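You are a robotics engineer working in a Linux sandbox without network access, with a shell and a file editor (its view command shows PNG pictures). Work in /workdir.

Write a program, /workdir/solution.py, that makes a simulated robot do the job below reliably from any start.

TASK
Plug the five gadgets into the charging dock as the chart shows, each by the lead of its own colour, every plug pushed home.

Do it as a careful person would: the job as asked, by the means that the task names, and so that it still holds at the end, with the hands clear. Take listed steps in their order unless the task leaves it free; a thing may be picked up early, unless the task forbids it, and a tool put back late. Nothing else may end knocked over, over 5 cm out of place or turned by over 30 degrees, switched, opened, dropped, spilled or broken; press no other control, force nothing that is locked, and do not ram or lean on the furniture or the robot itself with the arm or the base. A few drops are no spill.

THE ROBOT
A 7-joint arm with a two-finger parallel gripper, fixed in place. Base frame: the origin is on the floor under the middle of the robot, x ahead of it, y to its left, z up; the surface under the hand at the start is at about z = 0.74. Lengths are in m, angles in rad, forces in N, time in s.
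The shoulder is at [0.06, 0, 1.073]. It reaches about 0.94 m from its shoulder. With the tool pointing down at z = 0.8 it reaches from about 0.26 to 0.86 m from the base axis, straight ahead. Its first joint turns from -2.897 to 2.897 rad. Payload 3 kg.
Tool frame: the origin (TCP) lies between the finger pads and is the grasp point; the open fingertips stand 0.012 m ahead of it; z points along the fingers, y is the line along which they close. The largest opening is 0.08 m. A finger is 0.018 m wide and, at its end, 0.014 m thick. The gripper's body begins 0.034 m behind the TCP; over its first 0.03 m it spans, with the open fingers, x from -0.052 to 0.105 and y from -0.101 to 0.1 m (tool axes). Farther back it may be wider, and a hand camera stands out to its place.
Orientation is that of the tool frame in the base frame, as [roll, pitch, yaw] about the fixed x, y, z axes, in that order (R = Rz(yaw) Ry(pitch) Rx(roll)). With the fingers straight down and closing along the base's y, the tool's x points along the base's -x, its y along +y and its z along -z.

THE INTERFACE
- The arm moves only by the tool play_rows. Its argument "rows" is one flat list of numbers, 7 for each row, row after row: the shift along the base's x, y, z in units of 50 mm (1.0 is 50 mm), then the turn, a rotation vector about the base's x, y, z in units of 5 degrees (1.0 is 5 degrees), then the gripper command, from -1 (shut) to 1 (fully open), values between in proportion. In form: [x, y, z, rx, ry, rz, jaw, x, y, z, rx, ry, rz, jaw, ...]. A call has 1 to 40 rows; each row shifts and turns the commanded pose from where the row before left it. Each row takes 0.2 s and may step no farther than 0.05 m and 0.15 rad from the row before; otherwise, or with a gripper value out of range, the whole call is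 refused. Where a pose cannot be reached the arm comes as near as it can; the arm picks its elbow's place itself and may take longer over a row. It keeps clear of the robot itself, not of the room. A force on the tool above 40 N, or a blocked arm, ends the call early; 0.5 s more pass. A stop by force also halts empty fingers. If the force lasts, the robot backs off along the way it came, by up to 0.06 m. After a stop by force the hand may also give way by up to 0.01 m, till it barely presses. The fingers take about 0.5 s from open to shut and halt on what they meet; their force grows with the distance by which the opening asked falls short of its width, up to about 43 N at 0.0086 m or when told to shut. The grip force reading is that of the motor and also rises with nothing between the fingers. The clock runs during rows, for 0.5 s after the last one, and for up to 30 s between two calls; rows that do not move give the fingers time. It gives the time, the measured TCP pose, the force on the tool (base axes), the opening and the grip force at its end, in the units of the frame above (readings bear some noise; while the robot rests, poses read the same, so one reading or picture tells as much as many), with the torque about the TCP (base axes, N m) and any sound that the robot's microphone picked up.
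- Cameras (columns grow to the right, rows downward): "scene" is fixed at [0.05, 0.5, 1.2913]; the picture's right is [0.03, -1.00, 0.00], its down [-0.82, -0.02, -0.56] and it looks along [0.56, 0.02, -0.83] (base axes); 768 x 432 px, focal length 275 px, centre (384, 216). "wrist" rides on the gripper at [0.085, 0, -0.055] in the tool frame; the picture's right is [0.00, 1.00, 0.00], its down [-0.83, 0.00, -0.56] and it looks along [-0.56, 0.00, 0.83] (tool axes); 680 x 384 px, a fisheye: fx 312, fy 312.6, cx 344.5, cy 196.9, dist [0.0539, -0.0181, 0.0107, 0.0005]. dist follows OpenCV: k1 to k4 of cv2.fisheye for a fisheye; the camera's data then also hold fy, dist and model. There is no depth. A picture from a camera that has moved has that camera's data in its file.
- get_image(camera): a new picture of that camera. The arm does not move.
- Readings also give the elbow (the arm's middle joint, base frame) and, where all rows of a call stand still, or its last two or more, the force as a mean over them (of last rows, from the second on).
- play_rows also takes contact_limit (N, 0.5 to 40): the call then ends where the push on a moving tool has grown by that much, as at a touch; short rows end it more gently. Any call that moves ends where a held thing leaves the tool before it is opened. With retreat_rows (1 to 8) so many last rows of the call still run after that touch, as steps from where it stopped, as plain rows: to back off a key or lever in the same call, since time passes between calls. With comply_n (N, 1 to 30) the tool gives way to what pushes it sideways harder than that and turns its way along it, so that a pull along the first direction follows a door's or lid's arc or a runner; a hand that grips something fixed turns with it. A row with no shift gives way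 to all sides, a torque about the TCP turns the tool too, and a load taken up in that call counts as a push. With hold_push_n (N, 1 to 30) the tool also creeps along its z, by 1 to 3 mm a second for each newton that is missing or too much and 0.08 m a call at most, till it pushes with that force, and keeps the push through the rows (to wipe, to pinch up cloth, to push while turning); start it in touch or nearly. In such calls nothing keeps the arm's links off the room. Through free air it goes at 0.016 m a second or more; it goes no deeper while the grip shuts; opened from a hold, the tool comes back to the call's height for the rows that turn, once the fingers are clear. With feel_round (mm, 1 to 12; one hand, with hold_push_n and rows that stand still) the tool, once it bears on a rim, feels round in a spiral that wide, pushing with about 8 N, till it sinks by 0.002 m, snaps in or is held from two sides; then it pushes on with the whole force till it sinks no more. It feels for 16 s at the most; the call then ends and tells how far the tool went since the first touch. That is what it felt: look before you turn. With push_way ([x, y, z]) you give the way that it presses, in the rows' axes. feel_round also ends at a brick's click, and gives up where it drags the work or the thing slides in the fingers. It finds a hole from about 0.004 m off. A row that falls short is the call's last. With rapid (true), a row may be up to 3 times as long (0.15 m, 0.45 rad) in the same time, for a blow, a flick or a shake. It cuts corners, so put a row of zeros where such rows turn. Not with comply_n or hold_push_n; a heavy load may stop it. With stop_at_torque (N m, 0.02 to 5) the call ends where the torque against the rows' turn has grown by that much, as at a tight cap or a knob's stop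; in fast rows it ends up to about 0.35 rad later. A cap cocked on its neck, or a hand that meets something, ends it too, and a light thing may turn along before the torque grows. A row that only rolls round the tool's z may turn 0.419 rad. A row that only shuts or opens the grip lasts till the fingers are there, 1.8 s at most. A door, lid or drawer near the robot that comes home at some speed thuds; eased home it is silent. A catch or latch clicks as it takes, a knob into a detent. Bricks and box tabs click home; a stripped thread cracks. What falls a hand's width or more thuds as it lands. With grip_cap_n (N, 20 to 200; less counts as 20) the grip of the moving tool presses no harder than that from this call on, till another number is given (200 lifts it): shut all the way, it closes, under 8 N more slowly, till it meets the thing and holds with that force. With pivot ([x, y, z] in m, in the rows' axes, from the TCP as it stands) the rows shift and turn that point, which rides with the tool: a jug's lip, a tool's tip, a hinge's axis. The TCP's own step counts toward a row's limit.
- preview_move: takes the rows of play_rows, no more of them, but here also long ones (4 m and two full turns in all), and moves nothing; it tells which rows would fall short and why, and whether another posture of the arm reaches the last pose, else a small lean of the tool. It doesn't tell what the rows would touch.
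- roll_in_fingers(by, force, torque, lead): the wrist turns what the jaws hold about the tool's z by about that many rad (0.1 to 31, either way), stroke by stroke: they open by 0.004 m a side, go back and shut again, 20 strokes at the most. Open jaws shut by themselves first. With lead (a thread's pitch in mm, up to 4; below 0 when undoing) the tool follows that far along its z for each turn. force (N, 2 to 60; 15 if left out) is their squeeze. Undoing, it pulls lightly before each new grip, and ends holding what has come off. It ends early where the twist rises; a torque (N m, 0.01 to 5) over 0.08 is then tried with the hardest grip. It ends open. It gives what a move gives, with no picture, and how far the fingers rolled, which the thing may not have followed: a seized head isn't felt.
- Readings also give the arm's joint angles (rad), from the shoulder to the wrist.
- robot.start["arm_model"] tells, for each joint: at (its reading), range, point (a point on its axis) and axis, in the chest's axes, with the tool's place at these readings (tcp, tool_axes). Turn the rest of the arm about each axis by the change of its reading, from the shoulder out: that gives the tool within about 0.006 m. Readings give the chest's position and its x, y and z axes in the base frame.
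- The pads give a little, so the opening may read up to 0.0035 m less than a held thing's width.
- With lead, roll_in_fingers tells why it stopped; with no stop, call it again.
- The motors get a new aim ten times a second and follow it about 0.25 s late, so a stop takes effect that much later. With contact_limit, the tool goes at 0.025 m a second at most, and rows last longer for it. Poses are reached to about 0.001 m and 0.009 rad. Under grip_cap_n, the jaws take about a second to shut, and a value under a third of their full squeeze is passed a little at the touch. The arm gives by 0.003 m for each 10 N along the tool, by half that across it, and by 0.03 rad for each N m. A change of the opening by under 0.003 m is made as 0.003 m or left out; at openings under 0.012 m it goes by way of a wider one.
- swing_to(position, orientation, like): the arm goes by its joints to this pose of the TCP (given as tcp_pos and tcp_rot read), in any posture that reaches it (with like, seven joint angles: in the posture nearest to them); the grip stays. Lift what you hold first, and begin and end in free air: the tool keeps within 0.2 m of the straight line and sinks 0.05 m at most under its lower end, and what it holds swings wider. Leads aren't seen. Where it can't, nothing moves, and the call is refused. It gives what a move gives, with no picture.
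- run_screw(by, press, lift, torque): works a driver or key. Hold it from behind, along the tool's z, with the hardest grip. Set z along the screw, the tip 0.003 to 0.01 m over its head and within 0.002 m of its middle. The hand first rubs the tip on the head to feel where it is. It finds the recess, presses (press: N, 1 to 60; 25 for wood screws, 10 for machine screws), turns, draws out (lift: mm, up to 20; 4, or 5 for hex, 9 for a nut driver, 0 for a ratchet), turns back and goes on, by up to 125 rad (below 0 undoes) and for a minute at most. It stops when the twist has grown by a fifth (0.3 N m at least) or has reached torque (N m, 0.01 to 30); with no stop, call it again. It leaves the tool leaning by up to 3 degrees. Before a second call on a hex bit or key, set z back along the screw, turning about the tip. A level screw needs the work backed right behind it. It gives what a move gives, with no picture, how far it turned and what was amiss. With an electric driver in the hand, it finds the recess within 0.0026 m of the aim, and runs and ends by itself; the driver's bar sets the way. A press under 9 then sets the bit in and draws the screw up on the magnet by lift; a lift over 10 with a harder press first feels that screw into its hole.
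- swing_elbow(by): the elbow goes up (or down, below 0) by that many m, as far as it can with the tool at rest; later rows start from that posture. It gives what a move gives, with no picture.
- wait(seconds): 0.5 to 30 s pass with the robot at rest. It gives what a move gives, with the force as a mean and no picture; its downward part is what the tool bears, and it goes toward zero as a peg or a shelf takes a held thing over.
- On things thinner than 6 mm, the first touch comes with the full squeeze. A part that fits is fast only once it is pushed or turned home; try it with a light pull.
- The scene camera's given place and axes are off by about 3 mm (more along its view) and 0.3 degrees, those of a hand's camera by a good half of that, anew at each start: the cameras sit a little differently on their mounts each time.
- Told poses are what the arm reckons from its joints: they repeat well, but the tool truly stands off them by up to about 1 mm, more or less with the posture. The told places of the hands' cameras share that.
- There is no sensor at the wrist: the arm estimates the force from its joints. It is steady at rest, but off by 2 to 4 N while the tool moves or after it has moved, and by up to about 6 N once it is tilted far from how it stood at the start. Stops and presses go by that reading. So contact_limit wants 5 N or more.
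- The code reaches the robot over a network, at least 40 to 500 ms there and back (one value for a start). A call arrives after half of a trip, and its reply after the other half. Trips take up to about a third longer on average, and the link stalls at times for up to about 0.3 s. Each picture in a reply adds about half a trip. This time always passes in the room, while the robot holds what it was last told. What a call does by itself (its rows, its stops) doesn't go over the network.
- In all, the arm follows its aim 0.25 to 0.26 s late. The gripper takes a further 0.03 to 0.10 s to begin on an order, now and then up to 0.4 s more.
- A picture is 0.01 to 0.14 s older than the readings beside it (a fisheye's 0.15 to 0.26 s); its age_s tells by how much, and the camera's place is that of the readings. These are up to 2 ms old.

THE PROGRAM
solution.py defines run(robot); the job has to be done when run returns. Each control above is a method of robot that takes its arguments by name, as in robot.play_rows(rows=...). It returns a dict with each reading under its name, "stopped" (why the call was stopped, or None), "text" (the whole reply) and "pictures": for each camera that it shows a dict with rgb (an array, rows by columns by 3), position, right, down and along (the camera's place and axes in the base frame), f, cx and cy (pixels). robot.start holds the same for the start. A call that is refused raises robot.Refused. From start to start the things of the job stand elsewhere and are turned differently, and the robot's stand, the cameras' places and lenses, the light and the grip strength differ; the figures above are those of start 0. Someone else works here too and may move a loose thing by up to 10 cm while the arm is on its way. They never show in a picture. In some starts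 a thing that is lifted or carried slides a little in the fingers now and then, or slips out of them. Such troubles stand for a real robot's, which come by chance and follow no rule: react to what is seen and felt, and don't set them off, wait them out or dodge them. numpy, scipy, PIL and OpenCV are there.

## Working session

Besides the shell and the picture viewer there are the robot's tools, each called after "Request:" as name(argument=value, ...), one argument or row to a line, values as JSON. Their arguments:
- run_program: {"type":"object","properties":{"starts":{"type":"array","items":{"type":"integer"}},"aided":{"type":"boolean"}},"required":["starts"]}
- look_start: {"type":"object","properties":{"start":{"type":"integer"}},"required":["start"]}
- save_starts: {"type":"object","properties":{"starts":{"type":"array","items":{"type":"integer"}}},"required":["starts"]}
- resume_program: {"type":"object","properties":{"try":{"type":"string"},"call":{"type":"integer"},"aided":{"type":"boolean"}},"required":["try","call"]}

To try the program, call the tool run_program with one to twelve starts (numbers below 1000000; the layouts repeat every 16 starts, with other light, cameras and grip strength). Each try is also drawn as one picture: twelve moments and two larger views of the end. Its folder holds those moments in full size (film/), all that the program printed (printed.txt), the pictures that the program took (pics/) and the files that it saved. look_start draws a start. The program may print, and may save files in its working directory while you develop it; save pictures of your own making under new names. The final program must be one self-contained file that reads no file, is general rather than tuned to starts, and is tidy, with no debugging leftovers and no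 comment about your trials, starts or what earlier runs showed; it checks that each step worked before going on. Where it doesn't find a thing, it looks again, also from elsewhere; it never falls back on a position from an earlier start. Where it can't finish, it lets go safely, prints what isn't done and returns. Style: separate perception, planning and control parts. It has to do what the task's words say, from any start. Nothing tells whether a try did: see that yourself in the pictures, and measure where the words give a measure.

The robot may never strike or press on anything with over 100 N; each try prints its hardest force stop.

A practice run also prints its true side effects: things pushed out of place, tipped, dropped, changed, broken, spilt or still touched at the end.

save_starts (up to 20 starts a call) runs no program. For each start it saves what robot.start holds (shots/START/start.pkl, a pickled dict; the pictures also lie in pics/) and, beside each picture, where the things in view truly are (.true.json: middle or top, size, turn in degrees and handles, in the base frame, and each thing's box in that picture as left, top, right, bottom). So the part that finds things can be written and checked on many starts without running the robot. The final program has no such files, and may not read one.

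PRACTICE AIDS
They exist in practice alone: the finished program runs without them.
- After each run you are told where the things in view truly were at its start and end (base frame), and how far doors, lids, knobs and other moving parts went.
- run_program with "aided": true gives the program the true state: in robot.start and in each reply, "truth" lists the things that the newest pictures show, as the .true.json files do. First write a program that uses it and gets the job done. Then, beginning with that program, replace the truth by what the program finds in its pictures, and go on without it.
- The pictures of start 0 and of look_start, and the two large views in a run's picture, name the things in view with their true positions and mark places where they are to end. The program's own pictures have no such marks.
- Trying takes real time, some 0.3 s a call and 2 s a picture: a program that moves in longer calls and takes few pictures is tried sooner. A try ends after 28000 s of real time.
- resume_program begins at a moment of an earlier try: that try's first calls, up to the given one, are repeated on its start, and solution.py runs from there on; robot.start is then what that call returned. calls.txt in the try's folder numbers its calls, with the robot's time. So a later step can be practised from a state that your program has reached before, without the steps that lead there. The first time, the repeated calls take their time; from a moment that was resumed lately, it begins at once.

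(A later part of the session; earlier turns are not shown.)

```bash
cd /workdir/dev; ls -d ../runs/043*; for r in ../runs/043*; do echo == $r; grep -h -e next -e SETBACK -e home -e JAM -e STOP -e wall -e " shut" -e SHORT $r/log.txt | cut -c1-135; done
```

```text
../runs/043_start17
../runs/043_start18
../runs/043_start19
../runs/043_start20
../runs/043_start23
../runs/043_start24
../runs/043_start25
../runs/043_start26
../runs/043_start29
../runs/043_start31
== ../runs/043_start17
[26 t41 p7] next green W [ 112.9 -150.7    4.3] hd-93 p-0 m0.05
[36 t65 p9] shut W a=44.1 yaw=0.3 hold[-6.7 -0.   8.5] tip[16.8  0.1 32.7] m0.00 15.1mm 38.70
[74 t130 p14] home 11.5mm 22.00 True
[85 t143 p17] next green s [  -1.7 -114.1    4. ] hd-2 p0 m0.08
[95 t163 p19] shut s a=52.2 yaw=-0.0 hold[-6.9  0.   8.1] tip[15.  -0.  25.1] m0.00 11.5mm 39.00
[99 t203 p20] wall 2.3mm [-1.3  1.3 -1.1]
[102 t217 p21] walled [-6.1 -3.7 -1.1] None
[127 t322 p24] home 6.5mm 15.70 True
[139 t337 p27] next blue W [ -86.6 -164.8    4.3] hd101 p-0 m0.05
[149 t360 p29] shut W a=43.9 yaw=0.2 hold[-5.2 -0.  10.1] tip[18.2  0.1 34.4] m0.00 14.9mm 39.20
[187 t425 p34] home 11.0mm 19.30 True
[198 t439 p37] next blue sE [ 54.1 -97.7   5.9] hd21 p-0 m0.10
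[208 t458 p39] shut sE a=49.6 yaw=-0.1 hold[-5.6  0.   6.4] tip[15.5 -0.  24.4] m0.00 7.1mm 38.90
[210 t459 p40] SETBACK there is no room to turn the plug
== ../runs/043_start18
[27 t43 p7] next red W [-201.9  -10.2    4.2] hd124 p-0 m0.06
[37 t68 p9] shut W a=44.1 yaw=-0.2 hold[-6.3  0.   8.8] tip[17.2 -0.1 33. ] m0.00 14.8mm 45.50
[78 t140 p14] home 11.7mm 20.10 True
[89 t153 p17] next red r [  49.9 -102.8    5. ] hd28 p-0 m0.13
[99 t175 p19] shut r a=55.2 yaw=0.1 hold[-6.4 -0.   8. ] tip[18.8  0.  25.6] m0.00 8.6mm 45.40
== ../runs/043_start19
[26 t40 p7] next green W [ 163.1 -140.9    4.3] hd-90 p0 m0.05
[36 t68 p9] shut W a=65.0 yaw=-0.0 hold[-9.   0.   8.2] tip[21.5 -0.  22.5] m0.00 15.1mm 38.70
[41 t86 p10] wall 0.5mm [-1.5 -2.1 -1.3]
[44 t90 p11] walled [-4.6 -4.8 -2.1] None
[75 t151 p16] home 11.7mm 17.30 True
[86 t164 p19] next green s [  -8.5 -126.5    3.9] hd57 p-0 m0.08
== ../runs/043_start20
[26 t38 p7] next green W [ 116.3 -184.4    4.2] hd-74 p-0 m0.05
[36 t62 p9] shut W a=44.1 yaw=-0.1 hold[-6.9  0.   9.2] tip[16.6 -0.1 33.4] m0.00 15.1mm 30.30
[75 t124 p14] home 11.7mm 20.60 True
[86 t136 p17] next green s [  -4.9 -112.     4. ] hd-4 p0 m0.07
[96 t155 p19] shut s a=52.1 yaw=0.2 hold[-8.  -0.   8.2] tip[13.9  0.1 25.3] m0.00 11.6mm 30.30
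[100 t176 p20] wall 2.3mm [0.4 0.  0.5]
[103 t180 p21] walled [-5.7 -6.8  1.5] None
[128 t327 p24] JAM 5.0mm 29.50 [1.3 0.2]
[132 t333 p25] home 6.8mm 16.60 True
[144 t347 p28] next blue W [-206.2 -194.4    4.2] hd98 p-0 m0.05
[154 t371 p30] shut W a=44.1 yaw=0.0 hold[-4.4 -0.  11.2] tip[19.   0.  35.4] m0.00 15.5mm 30.10
[159 t376 p31] shut W a=44.1 yaw=0.0 hold[-6.2 -0.   9.4] tip[17.3  0.  33.7] m0.00 16.2mm 29.50
[159 t376 p31] SETBACK the plug is not square between the fingers
[174 t405 p35] next yellow W [152.7 -96.7   4.3] hd-86 p-0 m0.10
[184 t427 p37] shut W a=43.8 yaw=-0.1 hold[-6.  0. 10.] tip[17.4 -0.1 34.4] m0.00 15.1mm 30.30
[223 t489 p42] home 11.4mm 20.60 True
== ../runs/043_start23
[26 t42 p7] next green W [ 100.1 -134.7    4.3] hd-117 p-0 m0.05
[36 t67 p9] shut W a=44.1 yaw=0.1 hold[-6.3 -0.   9.8] tip[17.2  0.  34. ] m0.00 15.2mm 30.10
[77 t134 p14] home 11.5mm 20.10 True
[88 t147 p17] next green s [  -3.5 -113.9    4. ] hd18 p-0 m0.07
[98 t166 p19] shut s a=52.7 yaw=0.2 hold[-6.9 -0.   9.1] tip[15.2  0.1 26. ] m0.00 11.7mm 29.20
[102 t242 p20] wall 1.1mm [ 0.1 -0.7 -0.4]
[105 t286 p21] walled [-2.6 -2.9 -1. ] None
[130 t404 p24] home 6.4mm 18.40 True
[142 t419 p27] next pink W [-206.2 -101.5    4.3] hd101 p-0 m0.06
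[152 t444 p29] shut W a=44.2 yaw=-0.1 hold[-5.   0.  10.1] tip[18.5 -0.  34.2] m0.00 15.2mm 30.40
[191 t509 p34] home 11.6mm 18.80 True
[202 t522 p37] next pink s [ 130.9 -100.4    4. ] hd19 p-0 m0.11
[212 t541 p39] shut sE a=72.4 yaw=-0.0 hold[-7.9  0.   6. ] tip[18.6 -0.  14.4] m0.00 7.5mm 29.90
[216 t562 p40] wall 0.3mm [-3.4  0.9 -2.8]
[219 t566 p41] walled [-2.8  2.3 -3.4] None
[226 t580 p42] SETBACK nothing was touched
== ../runs/043_start24
[26 t39 p7] next green W [ 100.7 -162.9    4.3] hd-86 p0 m0.06
[36 t63 p9] shut W a=44.2 yaw=-0.1 hold[-5.1  0.  10.8] tip[18.5 -0.1 35. ] m0.00 15.0mm 33.80
[74 t124 p14] home 11.8mm 20.10 True
[85 t137 p17] next green s [  -6.3 -112.     4. ] hd-3 p0 m0.07
[95 t155 p19] shut s a=54.4 yaw=0.1 hold[-6.9 -0.   8.8] tip[15.7  0.  25. ] m0.00 11.5mm 33.70
[99 t197 p20] wall 2.7mm [-1.6 -0.6 -1.1]
[102 t210 p21] walled [-6.  -4.4 -2.8] None
[127 t313 p24] home 6.5mm 22.00 True
[139 t327 p27] next yellow W [187.4 -18.4   4.2] hd-74 p-0 m0.09
[149 t352 p29] shut W a=70.3 yaw=0.0 hold[-12.2  -0.    7.6] tip[19.5  0.  18.9] m0.00 15.2mm 33.60
[154 t357 p30] shut W a=70.2 yaw=0.0 hold[-7.5 -0.   8.5] tip[24.2  0.  19.9] m0.00 15.0mm 34.20
[159 t377 p31] wall 2.0mm [-0.7 -0.9 -0.8]
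[162 t381 p32] walled [ 0.2  0.1 -1.9] None
[169 t393 p33] SETBACK nothing was touched
[185 t417 p37] next yellow WE [  69.1 -161.     8. ] hd41 p0 m0.11
[195 t440 p39] shut WE a=64.9 yaw=0.1 hold[-5.7 -0.   5.8] tip[24.8  0.  20.1] m0.00 8.3mm 34.20
[197 t441 p40] SETBACK the hand has no room at the socket
== ../runs/043_start25
[27 t39 p7] next green W [  61.5 -167.2    4.3] hd-60 p0 m0.05
[37 t62 p9] shut W a=44.1 yaw=0.0 hold[-5.6 -0.   9.9] tip[17.9  0.  34.2] m0.00 15.3mm 28.90
[80 t127 p14] home 11.5mm 18.50 True
[91 t138 p17] next green sE [  12.4 -114.9    5.8] hd18 p-0 m0.15
[101 t156 p19] shut sE a=52.0 yaw=0.0 hold[-6.3 -0.   6.6] tip[15.6  0.  23.7] m0.00 7.5mm 28.40
[105 t177 p20] wall 1.8mm [-0.7  0.4 -0.9]
[108 t197 p21] walled [-8.7 -8.9  0.6] None
[118 t340 p23] SETBACK there is no room to turn the plug
[134 t371 p27] next green sE [  55.2 -148.1    5.9] hd103 p-1 m0.09
[144 t389 p29] shut sE a=42.4 yaw=-0.2 hold[-3.6  0.   8.1] tip[15.1 -0.1 28.6] m0.00 7.2mm 29.50
[196 t466 p33] home 6.1mm 19.50 True
[207 t479 p36] next blue W [-214.5 -173.     4.2] hd112 p-1 m0.06
[217 t501 p38] shut W a=44.0 yaw=0.2 hold[-5.4 -0.   9.6] tip[18.   0.1 33.9] m0.00 15.3mm 29.20
[259 t565 p43] home 11.6mm 18.40 True
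== ../runs/043_start26
[26 t43 p7] next green W [  46.9 -175.7    4.3] hd-104 p0 m0.05
[36 t68 p9] shut W a=43.7 yaw=0.1 hold[-6.8 -0.   8.9] tip[16.5  0.  33.3] m0.00 15.2mm 30.90
[39 t74 p10] SHORT ["out of reach, approached as far as the arm can: row 12 (row 12: the arm would meet the robot's body; short by 0.00
[39 t74 p10] SETBACK the plug was held up on its way
[42 t76 p12] SHORT ["out of reach, approached as far as the arm can: row 2 (row 2: the arm would meet the robot's body; short by 0.004 
[55 t98 p14] next pink W [-186.   -90.3    4.3] hd87 p-0 m0.06
[65 t121 p16] shut W a=44.0 yaw=-0.2 hold[-5.9  0.  10.4] tip[17.5 -0.1 34.7] m0.00 15.2mm 30.90
[104 t264 p21] home 11.6mm 22.30 True
[116 t279 p24] next pink s [ 115.9 -106.7    4.1] hd11 p0 m0.09
[126 t297 p26] shut s a=50.8 yaw=-0.1 hold[-6.1  0.   9.2] tip[15.4 -0.  26.7] m0.00 11.5mm 31.10
[130 t318 p27] wall 0.2mm [-0.1  0.2  0.8]
[133 t323 p28] walled [-5.1 -7.5 -0.1] None
[156 t366 p31] home 6.4mm 21.70 True
[168 t382 p34] next blue W [-178.4 -180.7    4.4] hd76 p0 m0.05
[178 t404 p36] shut W a=44.1 yaw=-0.1 hold[-5.5  0.   9.6] tip[17.9 -0.  33.9] m0.00 15.2mm 30.70
[219 t472 p41] home 11.9mm 22.00 True
== ../runs/043_start29
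[26 t43 p7] next red W [ -72.2 -134.9    4.3] hd120 p0 m0.05
[36 t69 p9] shut W a=44.2 yaw=0.2 hold[-6.  -0.  10.1] tip[17.5  0.1 34.3] m0.00 15.0mm 29.10
[79 t141 p14] home 11.8mm 20.30 True
[90 t154 p17] next red r [  13.8 -104.9    5. ] hd25 p-0 m0.14
== ../runs/043_start31
[27 t38 p7] next green W [  88.5 -170.2    4.3] hd-80 p0 m0.05
[37 t62 p9] shut W a=44.1 yaw=0.3 hold[-5.1 -0.   9.8] tip[18.4  0.1 34. ] m0.00 15.2mm 29.10
[76 t123 p14] home 12.0mm 21.20 True
[87 t135 p17] next green s [  16.6 -111.8    4. ] hd23 p-0 m0.07
[97 t154 p19] shut s a=50.8 yaw=-0.0 hold[-7.4  0.   8.3] tip[14.1 -0.  25.8] m0.00 11.5mm 29.30
[101 t177 p20] wall 0.9mm [-0.3 -0.7  0.2]
[104 t198 p21] walled [-4.5 -1.9  0.4] None
```

```bash
cd /workdir/dev; sed -n 95,128p ../runs/043_start17/calls.txt | tr '\n' ';'; echo; ./lg 043_start17 | sed -n 22,48p | cut -c1-190; for r in 18 19 29 31; do ls -la --time-style=full-iso ../runs/043_start$r | cut -c30-; tail -2 ../runs/043_start$r/log.txt | cut -c1-200; done; ls -la --time-style=full-iso ../runs/043_start*/film.png | cut -c30-
```

```text
95 163.0 s play_rows;96 163.9 s play_rows;97 164.1 s get_image;98 182.7 s play_rows;99 203.1 s play_rows;100 203.6 s get_image;101 209.8 s play_rows;102 216.8 s play_rows;103 218.3 s get_image;104 230.5 s play_rows;105 273.5 s play_rows;106 281.8 s play_rows;107 283.8 s play_rows;108 284.7 s play_rows;109 287.0 s play_rows;110 289.1 s play_rows;111 290.0 s play_rows;112 290.9 s play_rows;113 291.0 s get_image;114 305.7 s play_rows;115 306.6 s play_rows;116 306.8 s get_image;117 308.4 s play_rows;118 310.2 s play_rows;119 311.7 s play_rows;120 312.8 s play_rows;121 313.9 s play_rows;122 315.4 s play_rows;123 316.7 s play_rows;124 318.2 s play_rows;125 319.3 s play_rows;126 320.6 s play_rows;127 321.9 s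 play_rows;128 322.8 s play_rows;
[70 t125 p14] tap [-0. -0.] [-0.1  0.3] 4.7mm 4.10
[74 t130 p14] home 11.5mm 22.00 True
[77 t134 p14] after
[85 t143 p17] next green s [  -1.7 -114.1    4. ] hd-2 p0 m0.08
[91 t154 p19] over s [  -3.3 -113.9    6.6] hd8 p-13 m0.01 24.62 21.5mm
[94 t162 p19] down -0.2mm 24.69 21.5mm
[95 t163 p19] shut s a=52.2 yaw=-0.0 hold[-6.9  0.   8.1] tip[15.  -0.  25.1] m0.00 11.5mm 39.00
[97 t164 p20]    truth hold~ [ 0.3 -0.7 12.1] site [  -4.  -113.5    8. ] tilt 69 yaw 53.00 lean 24.69 foot [0.738, 0.759]
[97 t164 p20] along 0.3mm
[97 t164 p20] grip s a=52.2 yaw=-0.0 hold[-6.9  0.4  8.2] tip[15.1  0.4 25.2] m0.00
[99 t203 p20] wall 2.3mm [-1.3  1.3 -1.1]
[100 t203 p21]    truth hold~ [-0.6  0.5 10.9] site [-30.3 -52.1  31. ] tilt 67 yaw -135.00 lean 22.80 foot [0.759, 0.782]
[102 t217 p21] walled [-6.1 -3.7 -1.1] None
[103 t217 p22]    truth hold~ [-2.5  0.3 11.8] site [-30.3 -47.8  44. ] tilt 44 yaw -135.00 lean 15.30 foot [0.767, 0.8]
[113 t291 p23]    truth hold~ [-3.   0.1 11.3] site [-44.3 -90.3  23. ] tilt 53 yaw -43.00 lean 23.89 foot [0.748, 0.777]
[113 t291 p23] expected s a=26.0 yaw=-0.0 hold[-8.1  0.4  9.2] tip[ 4.1  0.4 34.1] m0.00
[113 t291 p23] pivoted s a=35.0 yaw=-0.0 hold[-8.   0.4  7.3] tip[ 7.9  0.4 30. ] m0.00 11.5mm [-0.2 -0.5 -1.6]
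[116 t307 p24]    truth hold~ [-2.9 -0.4 11.9] site [-75.8  76.5 154. ] tilt 5 yaw 45.00 lean -34.89 foot [0.874, 0.913]
[116 t307 p24] hover -0.2mm 0.87 [ 1.6  0.6 -0.5  2.   0.   0.   0.5]
[118 t310 p24] touch -0.9mm -0.60
[118 t310 p24] grip s a=35.0 yaw=-0.0 hold[-7.8  0.4  7.2] tip[ 8.1  0.4 30. ] m0.00 hole [-0.3  0.9 -0.7]
[122 t315 p24] tap [-0. -0.] [-0.5 -0.3] 0.3mm 4.70
[125 t319 p24] tap [0.2 0.6] [0.3 0.1] 2.6mm 8.10
[127 t322 p24] home 6.5mm 15.70 True
[130 t326 p24] after
[139 t337 p27] next blue W [ -86.6 -164.8    4.3] hd101 p-0 m0.05
[145 t352 p29] over W [ -85.5 -164.7    4.3] hd101 p0 m0.05 46.00 25.3mm

096 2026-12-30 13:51:34.912796967 +0000 .
096 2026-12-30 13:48:08.798961413 +0000 ..
096 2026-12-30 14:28:55.905323416 +0000 .link
337 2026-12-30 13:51:34.912796967 +0000 cal.pkl
804 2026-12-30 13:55:38.510941217 +0000 log.txt
096 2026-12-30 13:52:18.998950177 +0000 pics
  0 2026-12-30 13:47:50.809801337 +0000 printed.txt
294 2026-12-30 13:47:50.507721871 +0000 solution.py
772 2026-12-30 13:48:25.725132669 +0000 state21.pkl
831 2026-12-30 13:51:34.913454151 +0000 state82.pkl
[101 t176 p20] along 0.9mm
[101 t176 p20] grip r a=55.2 yaw=0.1 hold[-6.2 -0.3  8.2] tip[19.1 -0.3 25.8] m0.00

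096 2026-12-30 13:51:55.804011280 +0000 .
096 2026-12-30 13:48:08.798961413 +0000 ..
096 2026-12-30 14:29:00.178830642 +0000 .link
337 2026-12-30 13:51:55.804011280 +0000 cal.pkl
556 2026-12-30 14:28:59.782851343 +0000 log.txt
096 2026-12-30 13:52:01.239146458 +0000 pics
  0 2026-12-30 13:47:42.503796305 +0000 printed.txt
294 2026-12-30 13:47:42.182256938 +0000 solution.py
772 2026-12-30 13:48:20.514005127 +0000 state20.pkl
831 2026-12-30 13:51:55.804389841 +0000 state79.pkl
[78 t155 p16] after
[86 t164 p19] next green s [  -8.5 -126.5    3.9] hd57 p-0 m0.08

096 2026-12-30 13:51:44.882951709 +0000 .
096 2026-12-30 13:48:08.798961413 +0000 ..
096 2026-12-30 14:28:59.519783973 +0000 .link
337 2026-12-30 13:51:44.879835660 +0000 cal.pkl
472 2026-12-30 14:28:58.754851389 +0000 log.txt
096 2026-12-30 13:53:03.242948190 +0000 pics
  0 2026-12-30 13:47:57.918632722 +0000 printed.txt
294 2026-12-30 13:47:57.610916625 +0000 solution.py
772 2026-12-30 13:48:47.512001176 +0000 state20.pkl
831 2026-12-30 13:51:44.884000419 +0000 state83.pkl
[90 t154 p17] next red r [  13.8 -104.9    5. ] hd25 p-0 m0.14
[96 t170 p19] over r [  15.8 -105.4    7.4] hd15 p-12 m0.06 11.85 18.0mm

096 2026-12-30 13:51:08.059808329 +0000 .
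096 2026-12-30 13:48:08.798961413 +0000 ..
096 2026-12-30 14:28:55.578851531 +0000 .link
337 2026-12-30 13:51:08.059808329 +0000 cal.pkl
136 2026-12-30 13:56:40.126938450 +0000 log.txt
096 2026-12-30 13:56:03.104575580 +0000 pics
  0 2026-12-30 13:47:42.514014610 +0000 printed.txt
294 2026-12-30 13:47:42.216191553 +0000 solution.py
772 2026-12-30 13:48:19.607026271 +0000 state21.pkl
831 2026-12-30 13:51:08.060270965 +0000 state80.pkl
[104 t198 p21] walled [-4.5 -1.9  0.4] None
[105 t198 p22]    truth hold~ [-2.1 -0.4 13.6] site [ 20.5 -46.6  43. ] tilt 40 yaw -179.00 lean 15.58 foot [0.766, 0.8]
478 1970-01-01 00:00:00.000000000 +0000 ../runs/043_start17/film.png
256 1970-01-01 00:00:00.000000000 +0000 ../runs/043_start20/film.png
737 1970-01-01 00:00:00.000000000 +0000 ../runs/043_start23/film.png
043 1970-01-01 00:00:00.000000000 +0000 ../runs/043_start24/film.png
585 1970-01-01 00:00:00.000000000 +0000 ../runs/043_start25/film.png
661 1970-01-01 00:00:00.000000000 +0000 ../runs/043_start26/film.png
```

```bash
cd /workdir; wc -l src/*.py; cat src/a_head.py src/s_arm.py
```

```text
  245 src/a_head.py
  155 src/b_cam.py
   98 src/c_dock.py
   27 src/d_gadgets.py
   29 src/e_chart.py
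  169 src/f_plugs.py
   80 src/g_grip.py
   72 src/m_kin.py
   97 src/n_room.py
  277 src/o_plan.py
   99 src/s_arm.py
  410 src/t_skills.py
  172 src/u_job.py
 1930 total
"""Plug five gadgets into a charging dock, each by the lead of its own colour, as a chart shows.

A plug lies flat but has to go in upright. So each one is picked up with a leaning hand, stood on its
tip on the table and turned in the fingers till it points almost along them, and then tapped into its
socket and pushed home. The wide plug of a lead goes first, then the small one.

Parts: geometry and models of the things, perception, planning, control, and the job itself.
"""
import collections
import functools
import itertools
from dataclasses import dataclass, field, replace

import cv2
import numpy as np
from scipy.optimize import least_squares
from scipy.spatial.transform import Rotation

# ======================================================================================================
# Geometry and models
# ======================================================================================================

UP = np.array([0.0, 0.0, 1.0])
TABLE_Z = 0.74                                  # as told for the robot; measured later on

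# The dock, from the middle of its third slot: along the row of slots, toward the back, up.
SLOT_PITCH = 0.034
DOCK_HEIGHT = 0.0336
DOCK_TOP = (-0.088, 0.088, -0.034, 0.020)
DIGIT_ROW = -0.021

# Room taken by the fixed things, as a low and a high corner in the dock's frame, from the table up.
DOCK_BOX = np.array([[-0.089, -0.035, 0.0], [0.115, 0.021, 0.034]])
DOCK_PLATE = np.array([[-0.097, -0.043, 0.0], [0.115, 0.056, 0.009]])
RACK_BOX = np.array([[-0.205, 0.052, 0.0], [0.205, 0.106, 0.042]])
CHART_FOOT = np.array([[-0.3, 0.12, 0.0], [0.3, 0.5, 0.09]])
CHART_TOP = np.array([[-0.3, 0.21, 0.0], [0.3, 0.5, 0.27]])

# Shares of red, green and blue in a colour, once the dock's top is made grey.
COLOURS = {"red": (0.60, 0.205, 0.195), "green": (0.235, 0.455, 0.31), "blue": (0.18, 0.295, 0.525),
           "pink": (0.417, 0.264, 0.319), "yellow": (0.477, 0.395, 0.128)}
BRIGHTNESS = {"red": 0.39, "green": 0.45, "blue": 0.4, "pink": 0.9, "yellow": 0.8}
GLOSS = 0.15                                    # the most white that a glint is taken to add
BACKGROUNDS = ((0.43, 0.337, 0.233), (0.333, 0.333, 0.334), (0.475, 0.31, 0.215), (0.30, 0.33, 0.37),
               (0.39, 0.32, 0.29))


def prism(back, front, width, thickness, radius):
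    """Points that span a bar along x whose long edges are rounded."""
    angles = np.radians([0, 45, 90])
    corner = np.column_stack([width / 2 - radius * (1 - np.cos(angles)), thickness / 2 - radius * (1 - np.sin(angles))])
    return np.array([[x, sy * y, sz * z] for x in (back, front) for y, z in corner for sy in (-1, 1) for sz in (-1, 1)])


@dataclass(frozen=True)
class Shape:
    """A kind of plug. Its own axes: x toward the tip, y across its width, z through its thickness."""
    length: float
    width: float
    thickness: float
    tip: float
    tip_width: float
    tip_thickness: float
    rounding: float

    @property
    def hole(self):
        return self.tip_width + 0.001, self.tip_thickness + 0.001

    @property
    def diagonal(self):
        return np.hypot(self.width - 2 * self.rounding, self.thickness - 2 * self.rounding) + 2 * self.rounding

    def parts(self):
        end = self.length / 2
        return (prism(-end, end, self.width, self.thickness, self.rounding),
                prism(-end - BOOT, -end, 0.0056, 0.0056, 0.0028),
                prism(end, end + self.tip, self.tip_width, self.tip_thickness, min(self.rounding, self.tip_thickness / 2)))


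WIDE = Shape(0.0255, 0.016, 0.0086, 0.012, 0.012, 0.0045, 0.0012)
SMALL_FLAT = Shape(0.0235, 0.012, 0.008, 0.007, 0.0083, 0.0026, 0.0012)
SMALL_ROUND = Shape(0.0235, 0.010, 0.010, 0.010, 0.004, 0.004, 0.005)
CORD = Shape(0.018, 0.0035, 0.0035, 0.0, 0.0035, 0.0035, 0.00175)      # a piece of cord, to be taken like a plug
LEAD_LENGTH = 0.38
BOOT = 0.0085                                   # the sleeve between a plug's body and its cord
HOLD_BEHIND = 0.009                             # how far behind its middle a plug is held


def unit(v):
    v = np.asarray(v, float)
    return v / np.linalg.norm(v)


def level(v):
    """The horizontal direction of v."""
    return unit([v[0], v[1], 0.0])


def turn(rotvec):
    return Rotation.from_rotvec(rotvec).as_matrix()


def turn_between(r_from, r_to):
    return Rotation.from_matrix(r_to @ r_from.T).as_rotvec()


def tool_axes(heading, lean=0.0):
    """Tool axes with x toward heading and the fingers down, swung toward heading by lean (degrees)."""
    h, t = level(heading), np.radians(lean)
    x, z = h * np.cos(t) + UP * np.sin(t), h * np.sin(t) - UP * np.cos(t)
    return np.column_stack([x, np.cross(z, x), z])


def tool_lean(axes):
    return np.degrees(np.arctan2(axes[2, 0], -axes[2, 2]))


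@dataclass
class Site:
    """The dock's frame: origin in its third slot, 'along' from slot 1 to 5, 'back' toward the gadgets."""
    origin: np.ndarray
    yaw: float

    @property
    def along(self):
        return np.array([np.cos(self.yaw), np.sin(self.yaw), 0.0])

    @property
    def back(self):
        return np.cross(UP, self.along)

    @property
    def table(self):
        return self.origin[2] - DOCK_HEIGHT

    def at(self, along, back, height):
        """A point by its place in this frame and its height over the table."""
        return self.origin + along * self.along + back * self.back + (height - DOCK_HEIGHT) * UP

    def local(self, points):
        return (np.asarray(points) - self.at(0, 0, 0)) @ np.column_stack([self.along, self.back, UP])

    def heading(self, degrees):
        """A horizontal direction: 0 is to the front, 90 along the slots, -90 the other way."""
        a = np.radians(degrees)
        return np.sin(a) * self.along - np.cos(a) * self.back

    def slot(self, number):
        return self.at((number - 3) * SLOT_PITCH, 0, DOCK_HEIGHT)


@dataclass
class Socket:
    """The middle of a hole's mouth, and the plug that it takes."""
    place: np.ndarray
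    shape: Shape


@dataclass
class Plug:
    """The middle of a plug's body and its axes: x toward the tip, y across its width or, on edge, its thickness."""
    shape: Shape
    centre: np.ndarray
    axes: np.ndarray
    on_edge: bool = False
    misfit: float = 0.0

    @property
    def axis(self):
        return self.axes[:, 0]

    @property
    def across(self):
        return self.shape.thickness if self.on_edge else self.shape.width

    @property
    def height(self):
        return self.shape.width if self.on_edge else self.shape.thickness

    @property
    def tip(self):
        return self.centre + (self.shape.length / 2 + self.shape.tip) * self.axis

    @property
    def hold(self):
        """The point of its axis by which it is held."""
        return self.centre - HOLD_BEHIND * self.axis

    @property
    def bottom(self):
        """The height of its lowest corner."""
        return np.vstack(self.parts())[:, 2].min()

    @property
    def pitch(self):
        return np.arcsin(self.axis[2])

    def parts(self):
        """The corners of the body, the boot and the metal tip."""
        return [(part[:, [0, 2, 1]] if self.on_edge else part) @ self.axes.T + self.centre for part in self.shape.parts]

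    def carried(self, position, axes):
        """From the tool's frame to the room, with the tool at this pose."""
        return replace(self, centre=position + axes @ self.centre, axes=axes @ self.axes)

    def seen_from(self, position, axes):
        """From the room to the frame of the tool at this pose."""
        return replace(self, centre=(self.centre - position) @ axes, axes=axes.T @ self.axes)


@dataclass
class Bench:
    """What is known of the fixed things: the dock, the gadgets' sockets, and the plugs that are home."""
    site: Site
    sockets: dict = field(default_factory=dict)
    seated: list = field(default_factory=list)

    def is_taken(self, socket):
        return any(np.linalg.norm(socket.place - seated.place) < 0.005 for seated in self.seated)

    def forget(self, socket):
        self.seated = [seated for seated in self.seated if np.linalg.norm(socket.place - seated.place) > 0.005]

    def _box(self, socket, along, back, low, high):
        """A box is a low and a high corner in the dock's frame."""
        return self.site.local(socket.place) + np.array([[-along, -back, low], [along, back, high]])

    def gadget_boxes(self):
        return [self._box(s, 0.036, 0.017, self.site.table - s.place[2], 0.0) for s in self.sockets.values()]

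    def seated_boxes(self):
        bodies = [self._box(s, s.shape.width / 2, s.shape.thickness / 2, 0.0, s.shape.length) for s in self.seated]
        return bodies + [self._box(s, 0.0028, 0.0028, s.shape.length, s.shape.length + BOOT) for s in self.seated]

    def boxes(self):
        return [DOCK_BOX, DOCK_PLATE, RACK_BOX, CHART_FOOT, CHART_TOP] + self.gadget_boxes() + self.seated_boxes()

    def coloured_things(self):
        """The corners of the things that bear the leads' colours but are no loose plugs."""
        return [np.array([self.site.at(*corner) for corner in itertools.product(*(box + [[-0.003], [0.003]]).T)])
                for box in self.gadget_boxes() + self.seated_boxes()]


# ======================================================================================================
# Control
# ======================================================================================================

class Setback(Exception):
    """A step did not work; the job looks again and starts that plug anew."""


class OutOfReach(Setback):
    """The loose end of a lead lies where the hand cannot take it."""


class Arm:
    """Moves the tool to poses. Rows count from the commanded pose, so that is kept beside the measured one."""

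    def __init__(self, robot):
        self.robot, self.kinematics = robot, Kinematics(robot.start)
        self.lens, self.jaw, self.reading_error, self.snaps = Lens(), 1.0, np.zeros(3), 0
        self._read(robot.start)
        self.aim = self.pose
        camera = View(robot.start["pictures"]["wrist"])
        self.camera = ((camera.told_place - self.position) @ self.axes, camera.told_axes @ self.axes)

    def _read(self, reply):
        self.position = np.array(reply["tcp_pos"], float) - self.reading_error
        self.axes = Rotation.from_euler("xyz", reply["tcp_rot"]).as_matrix()
        self.force = np.array(reply["wrist_force"], float)
        self.opening = float(reply["gripper_width"])
        self.squeeze = float(reply["grasp_force"])
        self.joints = np.array(reply["joint angles"], float)
        self.text = reply.get("text") or ""
        self.stopped = reply.get("stopped")
        self.snaps += "snap" in self.text

    @property
    def pose(self):
        return self.position, self.axes

    @property
    def held_width(self):
        """The width of what is held, allowing for the give of the pads."""
        return self.opening + 2.55e-5 * self.squeeze

    def follow(self, poses, **options):
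        """Goes through these poses, a row for each. False if that was cut short."""
        for first in range(0, len(poses), 40):
            rows = []
            for position, axes in poses[first:first + 40]:
                rows += [*(position - self.aim[0]) / 0.05, *np.degrees(turn_between(self.aim[1], axes)) / 5, self.jaw]
                self.aim = (position, axes)
            self._read(self.robot.play_rows(rows=[float(v) for v in rows], **options))
            if self.stopped or "out of reach" in self.text:
                self.aim = self.pose
                return False
        return True

    def move(self, *poses, step=0.03, **options):
        """Goes to these poses one after the other, on straight ways."""
        path = [self.aim]
        for pose in poses:
            if np.linalg.norm(pose[0] - path[-1][0]) + np.linalg.norm(turn_between(path[-1][1], pose[1])) > 1e-6:
                path += self.kinematics.line(path[-1], pose, step)
        return self.follow(path[1:], **options)

    def shift(self, by, **options):
        return self.move((self.aim[0] + by, self.aim[1]), **options)

    def rest(self, rows=2, **options):
        return self.follow([self.aim] * rows, **options)

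    def set_jaws(self, opening):
        self.jaw = float(np.clip(opening / 0.04 - 1, -1, 1))

    def jaws(self, opening):
        self.set_jaws(opening)
        self.rest(3)

    def straighten(self):
        """Brings a posture that has wandered back to the plain one. The hand has to be in free air."""
        plain = self.kinematics.solve(*self.aim)
        if plain is None or np.abs(plain - self.joints).max() < 0.3:
            return
        orientation = Rotation.from_matrix(self.aim[1]).as_euler("xyz")
        try:
            self._read(self.robot.swing_to(position=self.aim[0].tolist(), orientation=orientation.tolist(), like=plain.tolist()))
        except self.robot.Refused:
            return
        self.aim = self.pose

    def look(self):
        """Takes a picture at rest. The camera's told pose is steadier than the tool's, so it corrects that."""
        self.rest(1)
        view = View(self.robot.get_image(camera="wrist")["pictures"]["wrist"], self.lens)
        self.axes = view.told_axes.T @ self.camera[1]
        position = view.told_place - self.axes @ self.camera[0]
        self.reading_error, self.position = self.reading_error + self.position - position, position
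        return view
```

```bash
cd /workdir; cat src/o_plan.py
```

```text
TAKE_LEAN = 46.0                # the hand's best lean over a lying plug; its back just clears the table
PROP_ANGLE = 9.0                # how far from upright a plug stands when it is set on its tip
PROP_FORCE = 14.0               # how hard it is pressed on the table then
STEEPEST_PROP = 50.0            # a plug at a greater angle in the fingers cannot be set on its tip
FEEL_ANGLES = (-8.0, 50.0)      # how far from upright it is when its place in the fingers is felt for
PLAY = 0.004                    # between each finger and the plug, as the hand comes down round it
HOVER = 0.05                    # how far over a plug the hand stops to look
OVER_THE_CORDS = 0.19           # the height at which the hand passes over the leads that are plugged in
TETHER = 0.22                   # how far from its seated end a lead's other end is worked on


def hold_angle(grip):
    """How far a held plug points away from the fingers' direction, toward the camera, in degrees."""
    return np.degrees(np.arctan2(grip.axis[0], grip.axis[2]))


def wide_grip(angle):
    """A wide plug that is held by its rear end, at this angle in the fingers."""
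    axes = turn([0, np.radians(angle - 90), 0]) @ np.diag([1.0, -1.0, -1.0])
    return Plug(WIDE, np.array([-0.003, 0.0, 0.004]) + HOLD_BEHIND * axes[:, 0], axes)


def fingers_at(place, heading, lean, floor):
    """The tool's pose with the fingers' lowest edge over a place, at the height of floor."""
    axes = tool_axes(heading, lean)
    lowest = FINGER_ENDS[0 if lean > 0 else 1] if abs(lean) > 5 else FINGER_ENDS.mean(0)
    return np.array([place[0], place[1], floor]) - axes @ lowest, axes


def fingers_round(plug, heading, lean, shift=0.0, lift=0.0):
    """The tool's pose with the fingers reaching to a lying plug's underside, at its hold or farther along."""
    place = plug.hold + shift * plug.axis
    return fingers_at(place, heading, lean, max(plug.bottom, place[2] - plug.height / 2) + 0.0003 + lift)


def upright_pose(grip, tip, heading, tilt=0.0):
    """The tool's pose that puts the held plug's tip at this place, tilted from upright toward heading."""
    axes = tool_axes(heading, tilt - hold_angle(grip))
    return tip - axes @ grip.tip, axes


def cheapest(options, extra_cost):
    """The option with the least whole cost, or None. Each comes with a first cost; extra_cost may give None to rule it out."""
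    best = (np.inf, None)
    for cost, *option in sorted(options, key=lambda option: option[0]):
        if cost >= best[0]:
            break
        extra = extra_cost(best[0] - cost, *option)
        if extra is not None and cost + extra < best[0]:
            best = (cost + extra, option)
    return best[1]


def varied(options, failures):
    """Options with their first costs shaken a little, so that a way that has failed is not taken over and over."""
    chance = np.random.default_rng(failures)
    return [(cost + chance.uniform(0, min(max(failures - 1, 0), 4)), *option) for cost, *option in options]


@dataclass
class Grasp:
    """A way to take a lying plug, or a piece of cord."""
    pose: tuple
    opening: float

    @classmethod
    def of(cls, plug, lean, twist=0, lift=0.0, shift=0.0):
        askew = np.radians(twist)
        opening = plug.shape.diagonal / abs(np.cos(askew)) + 0.018 * abs(np.tan(askew)) + 2 * PLAY
        return cls(fingers_round(plug, turn(askew * UP) @ plug.axis, lean, shift, lift), opening)

    def trouble(self, room, kinematics, budget):
        """A cost for the leads that are in the hand's way. None if it is over the budget or the hand has no room."""
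        under_fingers = room.in_the_way(self.pose, finger_boxes(self.opening + 0.002), 0.001)
        cost = min(30, under_fingers + room.in_the_way(self.pose, HAND, 0.001) / 4) / 2
        if cost < budget and min(room.clearance(raised(self.pose, h), self.opening) for h in (0, 0.02, 0.05)) > 0.003 \
                and kinematics.reaches(self.pose, raised(self.pose, HOVER)):
            return cost
        return None


def plan_grasp(room, kinematics, plug, failures):
    """The best way to take a lying plug, or None.

    Best is one after which the plug can be turned in the fingers; the others only serve to lay it elsewhere."""
    options = [(0, TAKE_LEAN, 0, 0.0, 0.0)]
    for lean, twist in itertools.product((25, 12, 0), (0, 15, -15, 30, -30)):
        options.append((2.5 - lean / 25 + abs(twist) / 12, lean, twist, 0.0, abs(twist) * 1e-4))
    twists = (0, 20, -20, 40, -40, 180, 160, -160, 140, -140)
    for lean, twist, lift, shift in itertools.product((0, 20, -20), twists, (0.0, 0.003), (0.006, 0.012)):
        askew = min(abs(twist), 180 - abs(twist))
        options.append((5 + abs(lean) / 20 + 600 * lift + 100 * shift + askew / 12 + (abs(twist) > 90), lean, twist, lift, shift))
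    best = cheapest(varied(options, failures), lambda budget, *way: Grasp.of(plug, *way).trouble(room, kinematics, budget))
    return best and Grasp.of(plug, *best)


def plan_second_look(room, kinematics, plug, pose):
    """A pose near this one over a plug, with the hand leaning otherwise, so that the two views tell its height. Or None."""
    own = tool_lean(pose[1])
    for lean in sorted((0, 10, 20, 35, TAKE_LEAN), key=lambda lean: -abs(lean - own)):
        other = raised(fingers_round(plug, pose[1][:, 0], lean), HOVER)
        if abs(lean - own) > 19 and min(room.clearance(p, 0.05) for p in kinematics.line(pose, other)) > 0.004 and kinematics.reaches(other):
            return other
    return None


def plan_tow(room, kinematics, plug, cord, failures):
    """How to draw a plug into the open by its cord: the grasp on the cord and where to take it, or None."""
    site = room.site
    options = [(abs(distance - 0.06) / 0.03 + abs(lean) / 20 + abs(twist) / 180, piece, lean, twist, distance)
               for piece, distance in cord[1:] for lean in (0, 20) for twist in (0, 180)]
    best = cheapest(varied(options, failures), lambda budget, *way: Grasp.of(*way[:3]).trouble(room, kinematics, budget))
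    if best is None:
        return None
    grasp, distance, goals = Grasp.of(*best[:3]), best[3], []
    for along, back in itertools.product(np.arange(-0.26, 0.27, 0.02), (-0.15, -0.17, -0.19)):
        place = site.at(along, back, 0)
        to_plug = (plug.centre - place) * (1, 1, 0)
        towed = place + min(distance, np.linalg.norm(to_plug)) * unit(to_plug)
        pose = fingers_at(place, to_plug * np.sign(to_plug @ grasp.pose[1][:, 0]), 0, site.table + 0.014)
        goals.append((max(site.local(towed)[1], -0.11) / 0.01 + np.linalg.norm(to_plug) / 0.06, towed, pose))

    def extra_cost(budget, towed, pose):
        cost = room.crowding(towed, 0.03) / 40
        return cost if cost < budget and room.clearance(pose, 0.02) > 0.005 and kinematics.reaches(pose) else None

    goal = cheapest(goals, extra_cost)
    return goal and (grasp, goal[1])


def work_spots(room, near, heading, anchor):
    """Places and headings on the table's free front, each with a cost for its distance and its turn."""
    site, spots = room.site, []
    for along, back in itertools.product(np.arange(-0.24, 0.25, 0.02), (-0.09, -0.11, -0.13, -0.15, -0.17)):
        place = site.at(along, back, 0)
        if anchor is None or np.linalg.norm((place - anchor)[:2]) < TETHER:
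            for degrees in range(-105, 121, 15):
                turned = np.degrees(np.arccos(np.clip(site.heading(degrees) @ level(heading), -1, 1)))
                cost = np.linalg.norm((place - near)[:2]) / 0.04 + turned / 40 + abs(degrees) / 120
                spots.append((cost, place, site.heading(degrees)))
    return spots


def plan_prop(room, kinematics, grip, pose, anchor, turn_by):
    """Where to set a held plug on its tip, to turn it by so many degrees and to feel how it sits: place and heading, or None."""
    def extra_cost(budget, place, heading):
        poses = [upright_pose(pivoted(grip, turn_by), place, heading, tilt) for tilt in FEEL_ANGLES]
        if turn_by:
            first = upright_pose(grip, place, heading, prop_tilt(turn_by))
            poses += [first, (first[0] + 0.022 * heading, first[1])]
        cost = room.crowding(place, 0.016) / 2 + sum(room.in_the_way(p, HAND, 0.002) for p in poses) / 16
        if cost < budget and min(room.clearance(raised(p, -0.001), grip.across) for p in poses) > 0.001 \
                and kinematics.reaches(*poses, raised(poses[0], 0.03)):
            return cost
        return None

    return cheapest(work_spots(room, grip.carried(*pose).centre, pose[1][:, 0], anchor), extra_cost)


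def prop_tilt(turn_by):
    """How far from upright a plug is set on its tip in order to be turned by so many degrees."""
    return np.clip(-turn_by / 2, -PROP_ANGLE, PROP_ANGLE)


def plan_wall_stroke(room, kinematics, grip, pose, turn_by):
    """Poses that keep a held plug's tip on the dock's front while it turns in the fingers by so many degrees, or None."""
    site, angle = room.site, hold_angle(grip)

    def stroke(along):
        poses = []
        for share, tilt in zip(np.linspace(0, 1, 9), np.linspace(max(75, angle - 4), 42, 9)):
            held, place = pivoted(grip, share * turn_by), site.at(along, DOCK_TOP[2], DOCK_HEIGHT - 0.009)
            position, axes = upright_pose(held, place, site.back, tilt)
            poses.append((position - ((held.carried(position, axes).parts()[2] - place) @ site.back).max() * site.back, axes))
        return poses

    def extra_cost(budget, along):
        poses = stroke(along)[::4]
        if min(room.clearance(p, grip.across) for p in poses) > 0.002 and kinematics.reaches(*poses):
            return room.crowding(site.at(along, -0.05, 0), 0.02) / 20
        return None

    now = site.local(pose[0])[0]
    best = cheapest([(abs(along - now) / 0.03, along) for along in np.arange(-0.07, 0.071, 0.01)], extra_cost)
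    return best and stroke(*best)


def plan_put_down(room, kinematics, grip, pose, anchor, failures):
    """Where to let go of a held plug so that it comes to lie in the open: the tool's pose, or None."""
    plug, angle = grip.carried(*pose), hold_angle(grip)

    def release(place, heading):
        axes = tool_axes(heading * np.sign(angle), np.clip(90 * np.sign(angle) - angle, -25, 40))
        lowest = min((np.vstack(grip.parts() + [FINGER_ENDS]) @ axes[2]))
        return place - (axes @ grip.centre) * (1, 1, 0) + (0.002 - lowest) * UP, axes

    def extra_cost(budget, place, heading):
        pose = release(place, heading)
        cost = room.crowding(place, 0.035) / 5 + abs(room.site.local(place)[1] + 0.15) / 0.015
        return cost if cost < budget and room.clearance(pose, 0.04) > 0.005 and kinematics.reaches(pose) else None

    spot = cheapest(varied(work_spots(room, plug.centre, pose[1][:, 0] * np.sign(angle), anchor), failures), extra_cost)
    return spot and release(*spot)


def plan_laying(room, kinematics, grip, slot, failures):
    """Poses that let a lead down, hanging by its wide plug, so that its other end comes to lie in the open. Or None."""
    site = room.site
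    along = site.local(slot)[0]

    def way(aside, back):
        return [upright_pose(grip, site.at(along + aside, back, height), site.heading(0), 25) for height in (LEAD_LENGTH, LEAD_LENGTH - 0.12)]

    def extra_cost(budget, aside, back):
        cost = sum(room.crowding(site.at(along + aside * share, back * share, 0), 0.04) for share in (0.8, 0.5)) / 100
        return cost if cost < budget and kinematics.reaches(*way(aside, back)) else None

    options = [(abs(aside - 0.05) / 0.05 + (back + 0.2) / 0.02, aside, back)
               for aside in np.arange(-0.12, 0.121, 0.03) for back in (-0.2, -0.18, -0.16)]
    best = cheapest(varied(options, failures), extra_cost)
    return best and way(*best)


def plan_insertion(room, kinematics, grip, socket):
    """The heading with which the hand has most room to put the held plug into this socket, or None."""
    if grip.shape == SMALL_ROUND:
        choices = (0, -30, 30, -60, 60, -90, 90)
    else:
        choices = (-90, 90) if grip.on_edge else (0,)
    options = []
    for degrees in choices:
        heading = room.site.heading(degrees)
        home, over = (upright_pose(grip, socket.place + h * UP, heading) for h in (-grip.shape.tip, 0.03))
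        gap = room.clearance(home, grip.across)
        if gap > (0.001 if grip.shape == WIDE else 0.003) and kinematics.reaches(home, over):
            options.append((min(gap, 0.008) - abs(degrees) * 1e-5, degrees))
    return room.site.heading(max(options)[1]) if options else None


def best_hold_angle(room, kinematics, grip, socket, square):
    """The angle in the fingers that does for this socket with the least turning and some to spare, or None.

    A plug that may be askew between the pads has to be turned by some degrees: that squares it."""
    @functools.cache
    def works(angle):
        return plan_insertion(room, kinematics, pivoted(grip, angle - now), socket) is not None

    now = hold_angle(grip)
    if square and works(now):
        return now
    for spare in (4, 2, 0):
        for angle in range(26, 1, -2):
            if abs(angle - now) > (2 if square else 7) and all(works(angle + off) for off in (0, spare, -spare)):
                return angle
    return None


class TapSearch:
    """Where a hole may be, after taps that missed it. Offsets are across and along the camera's line of sight."""

    def __init__(self, window, doubt):
        self.window = np.array(window)
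        self.grid = np.stack(np.meshgrid(*[np.arange(-0.005, 0.00501, 0.0002)] * 2), -1)
        spread = (self.grid / doubt) ** 2
        self.belief = np.exp(-spread.sum(2) / 2) + 0.03 * np.exp(-spread.sum(2) / 12)

    def _finds(self, offset):
        return np.exp(-(((self.grid - offset) / self.window) ** 4).sum(2))

    def missed(self, offset):
        self.belief = self.belief * (1 - 0.85 * self._finds(offset))

    def next(self):
        chance = cv2.filter2D(self.belief, -1, self._finds(np.zeros(2)), borderType=cv2.BORDER_CONSTANT)
        return self.grid[np.unravel_index(chance.argmax(), chance.shape)]
```

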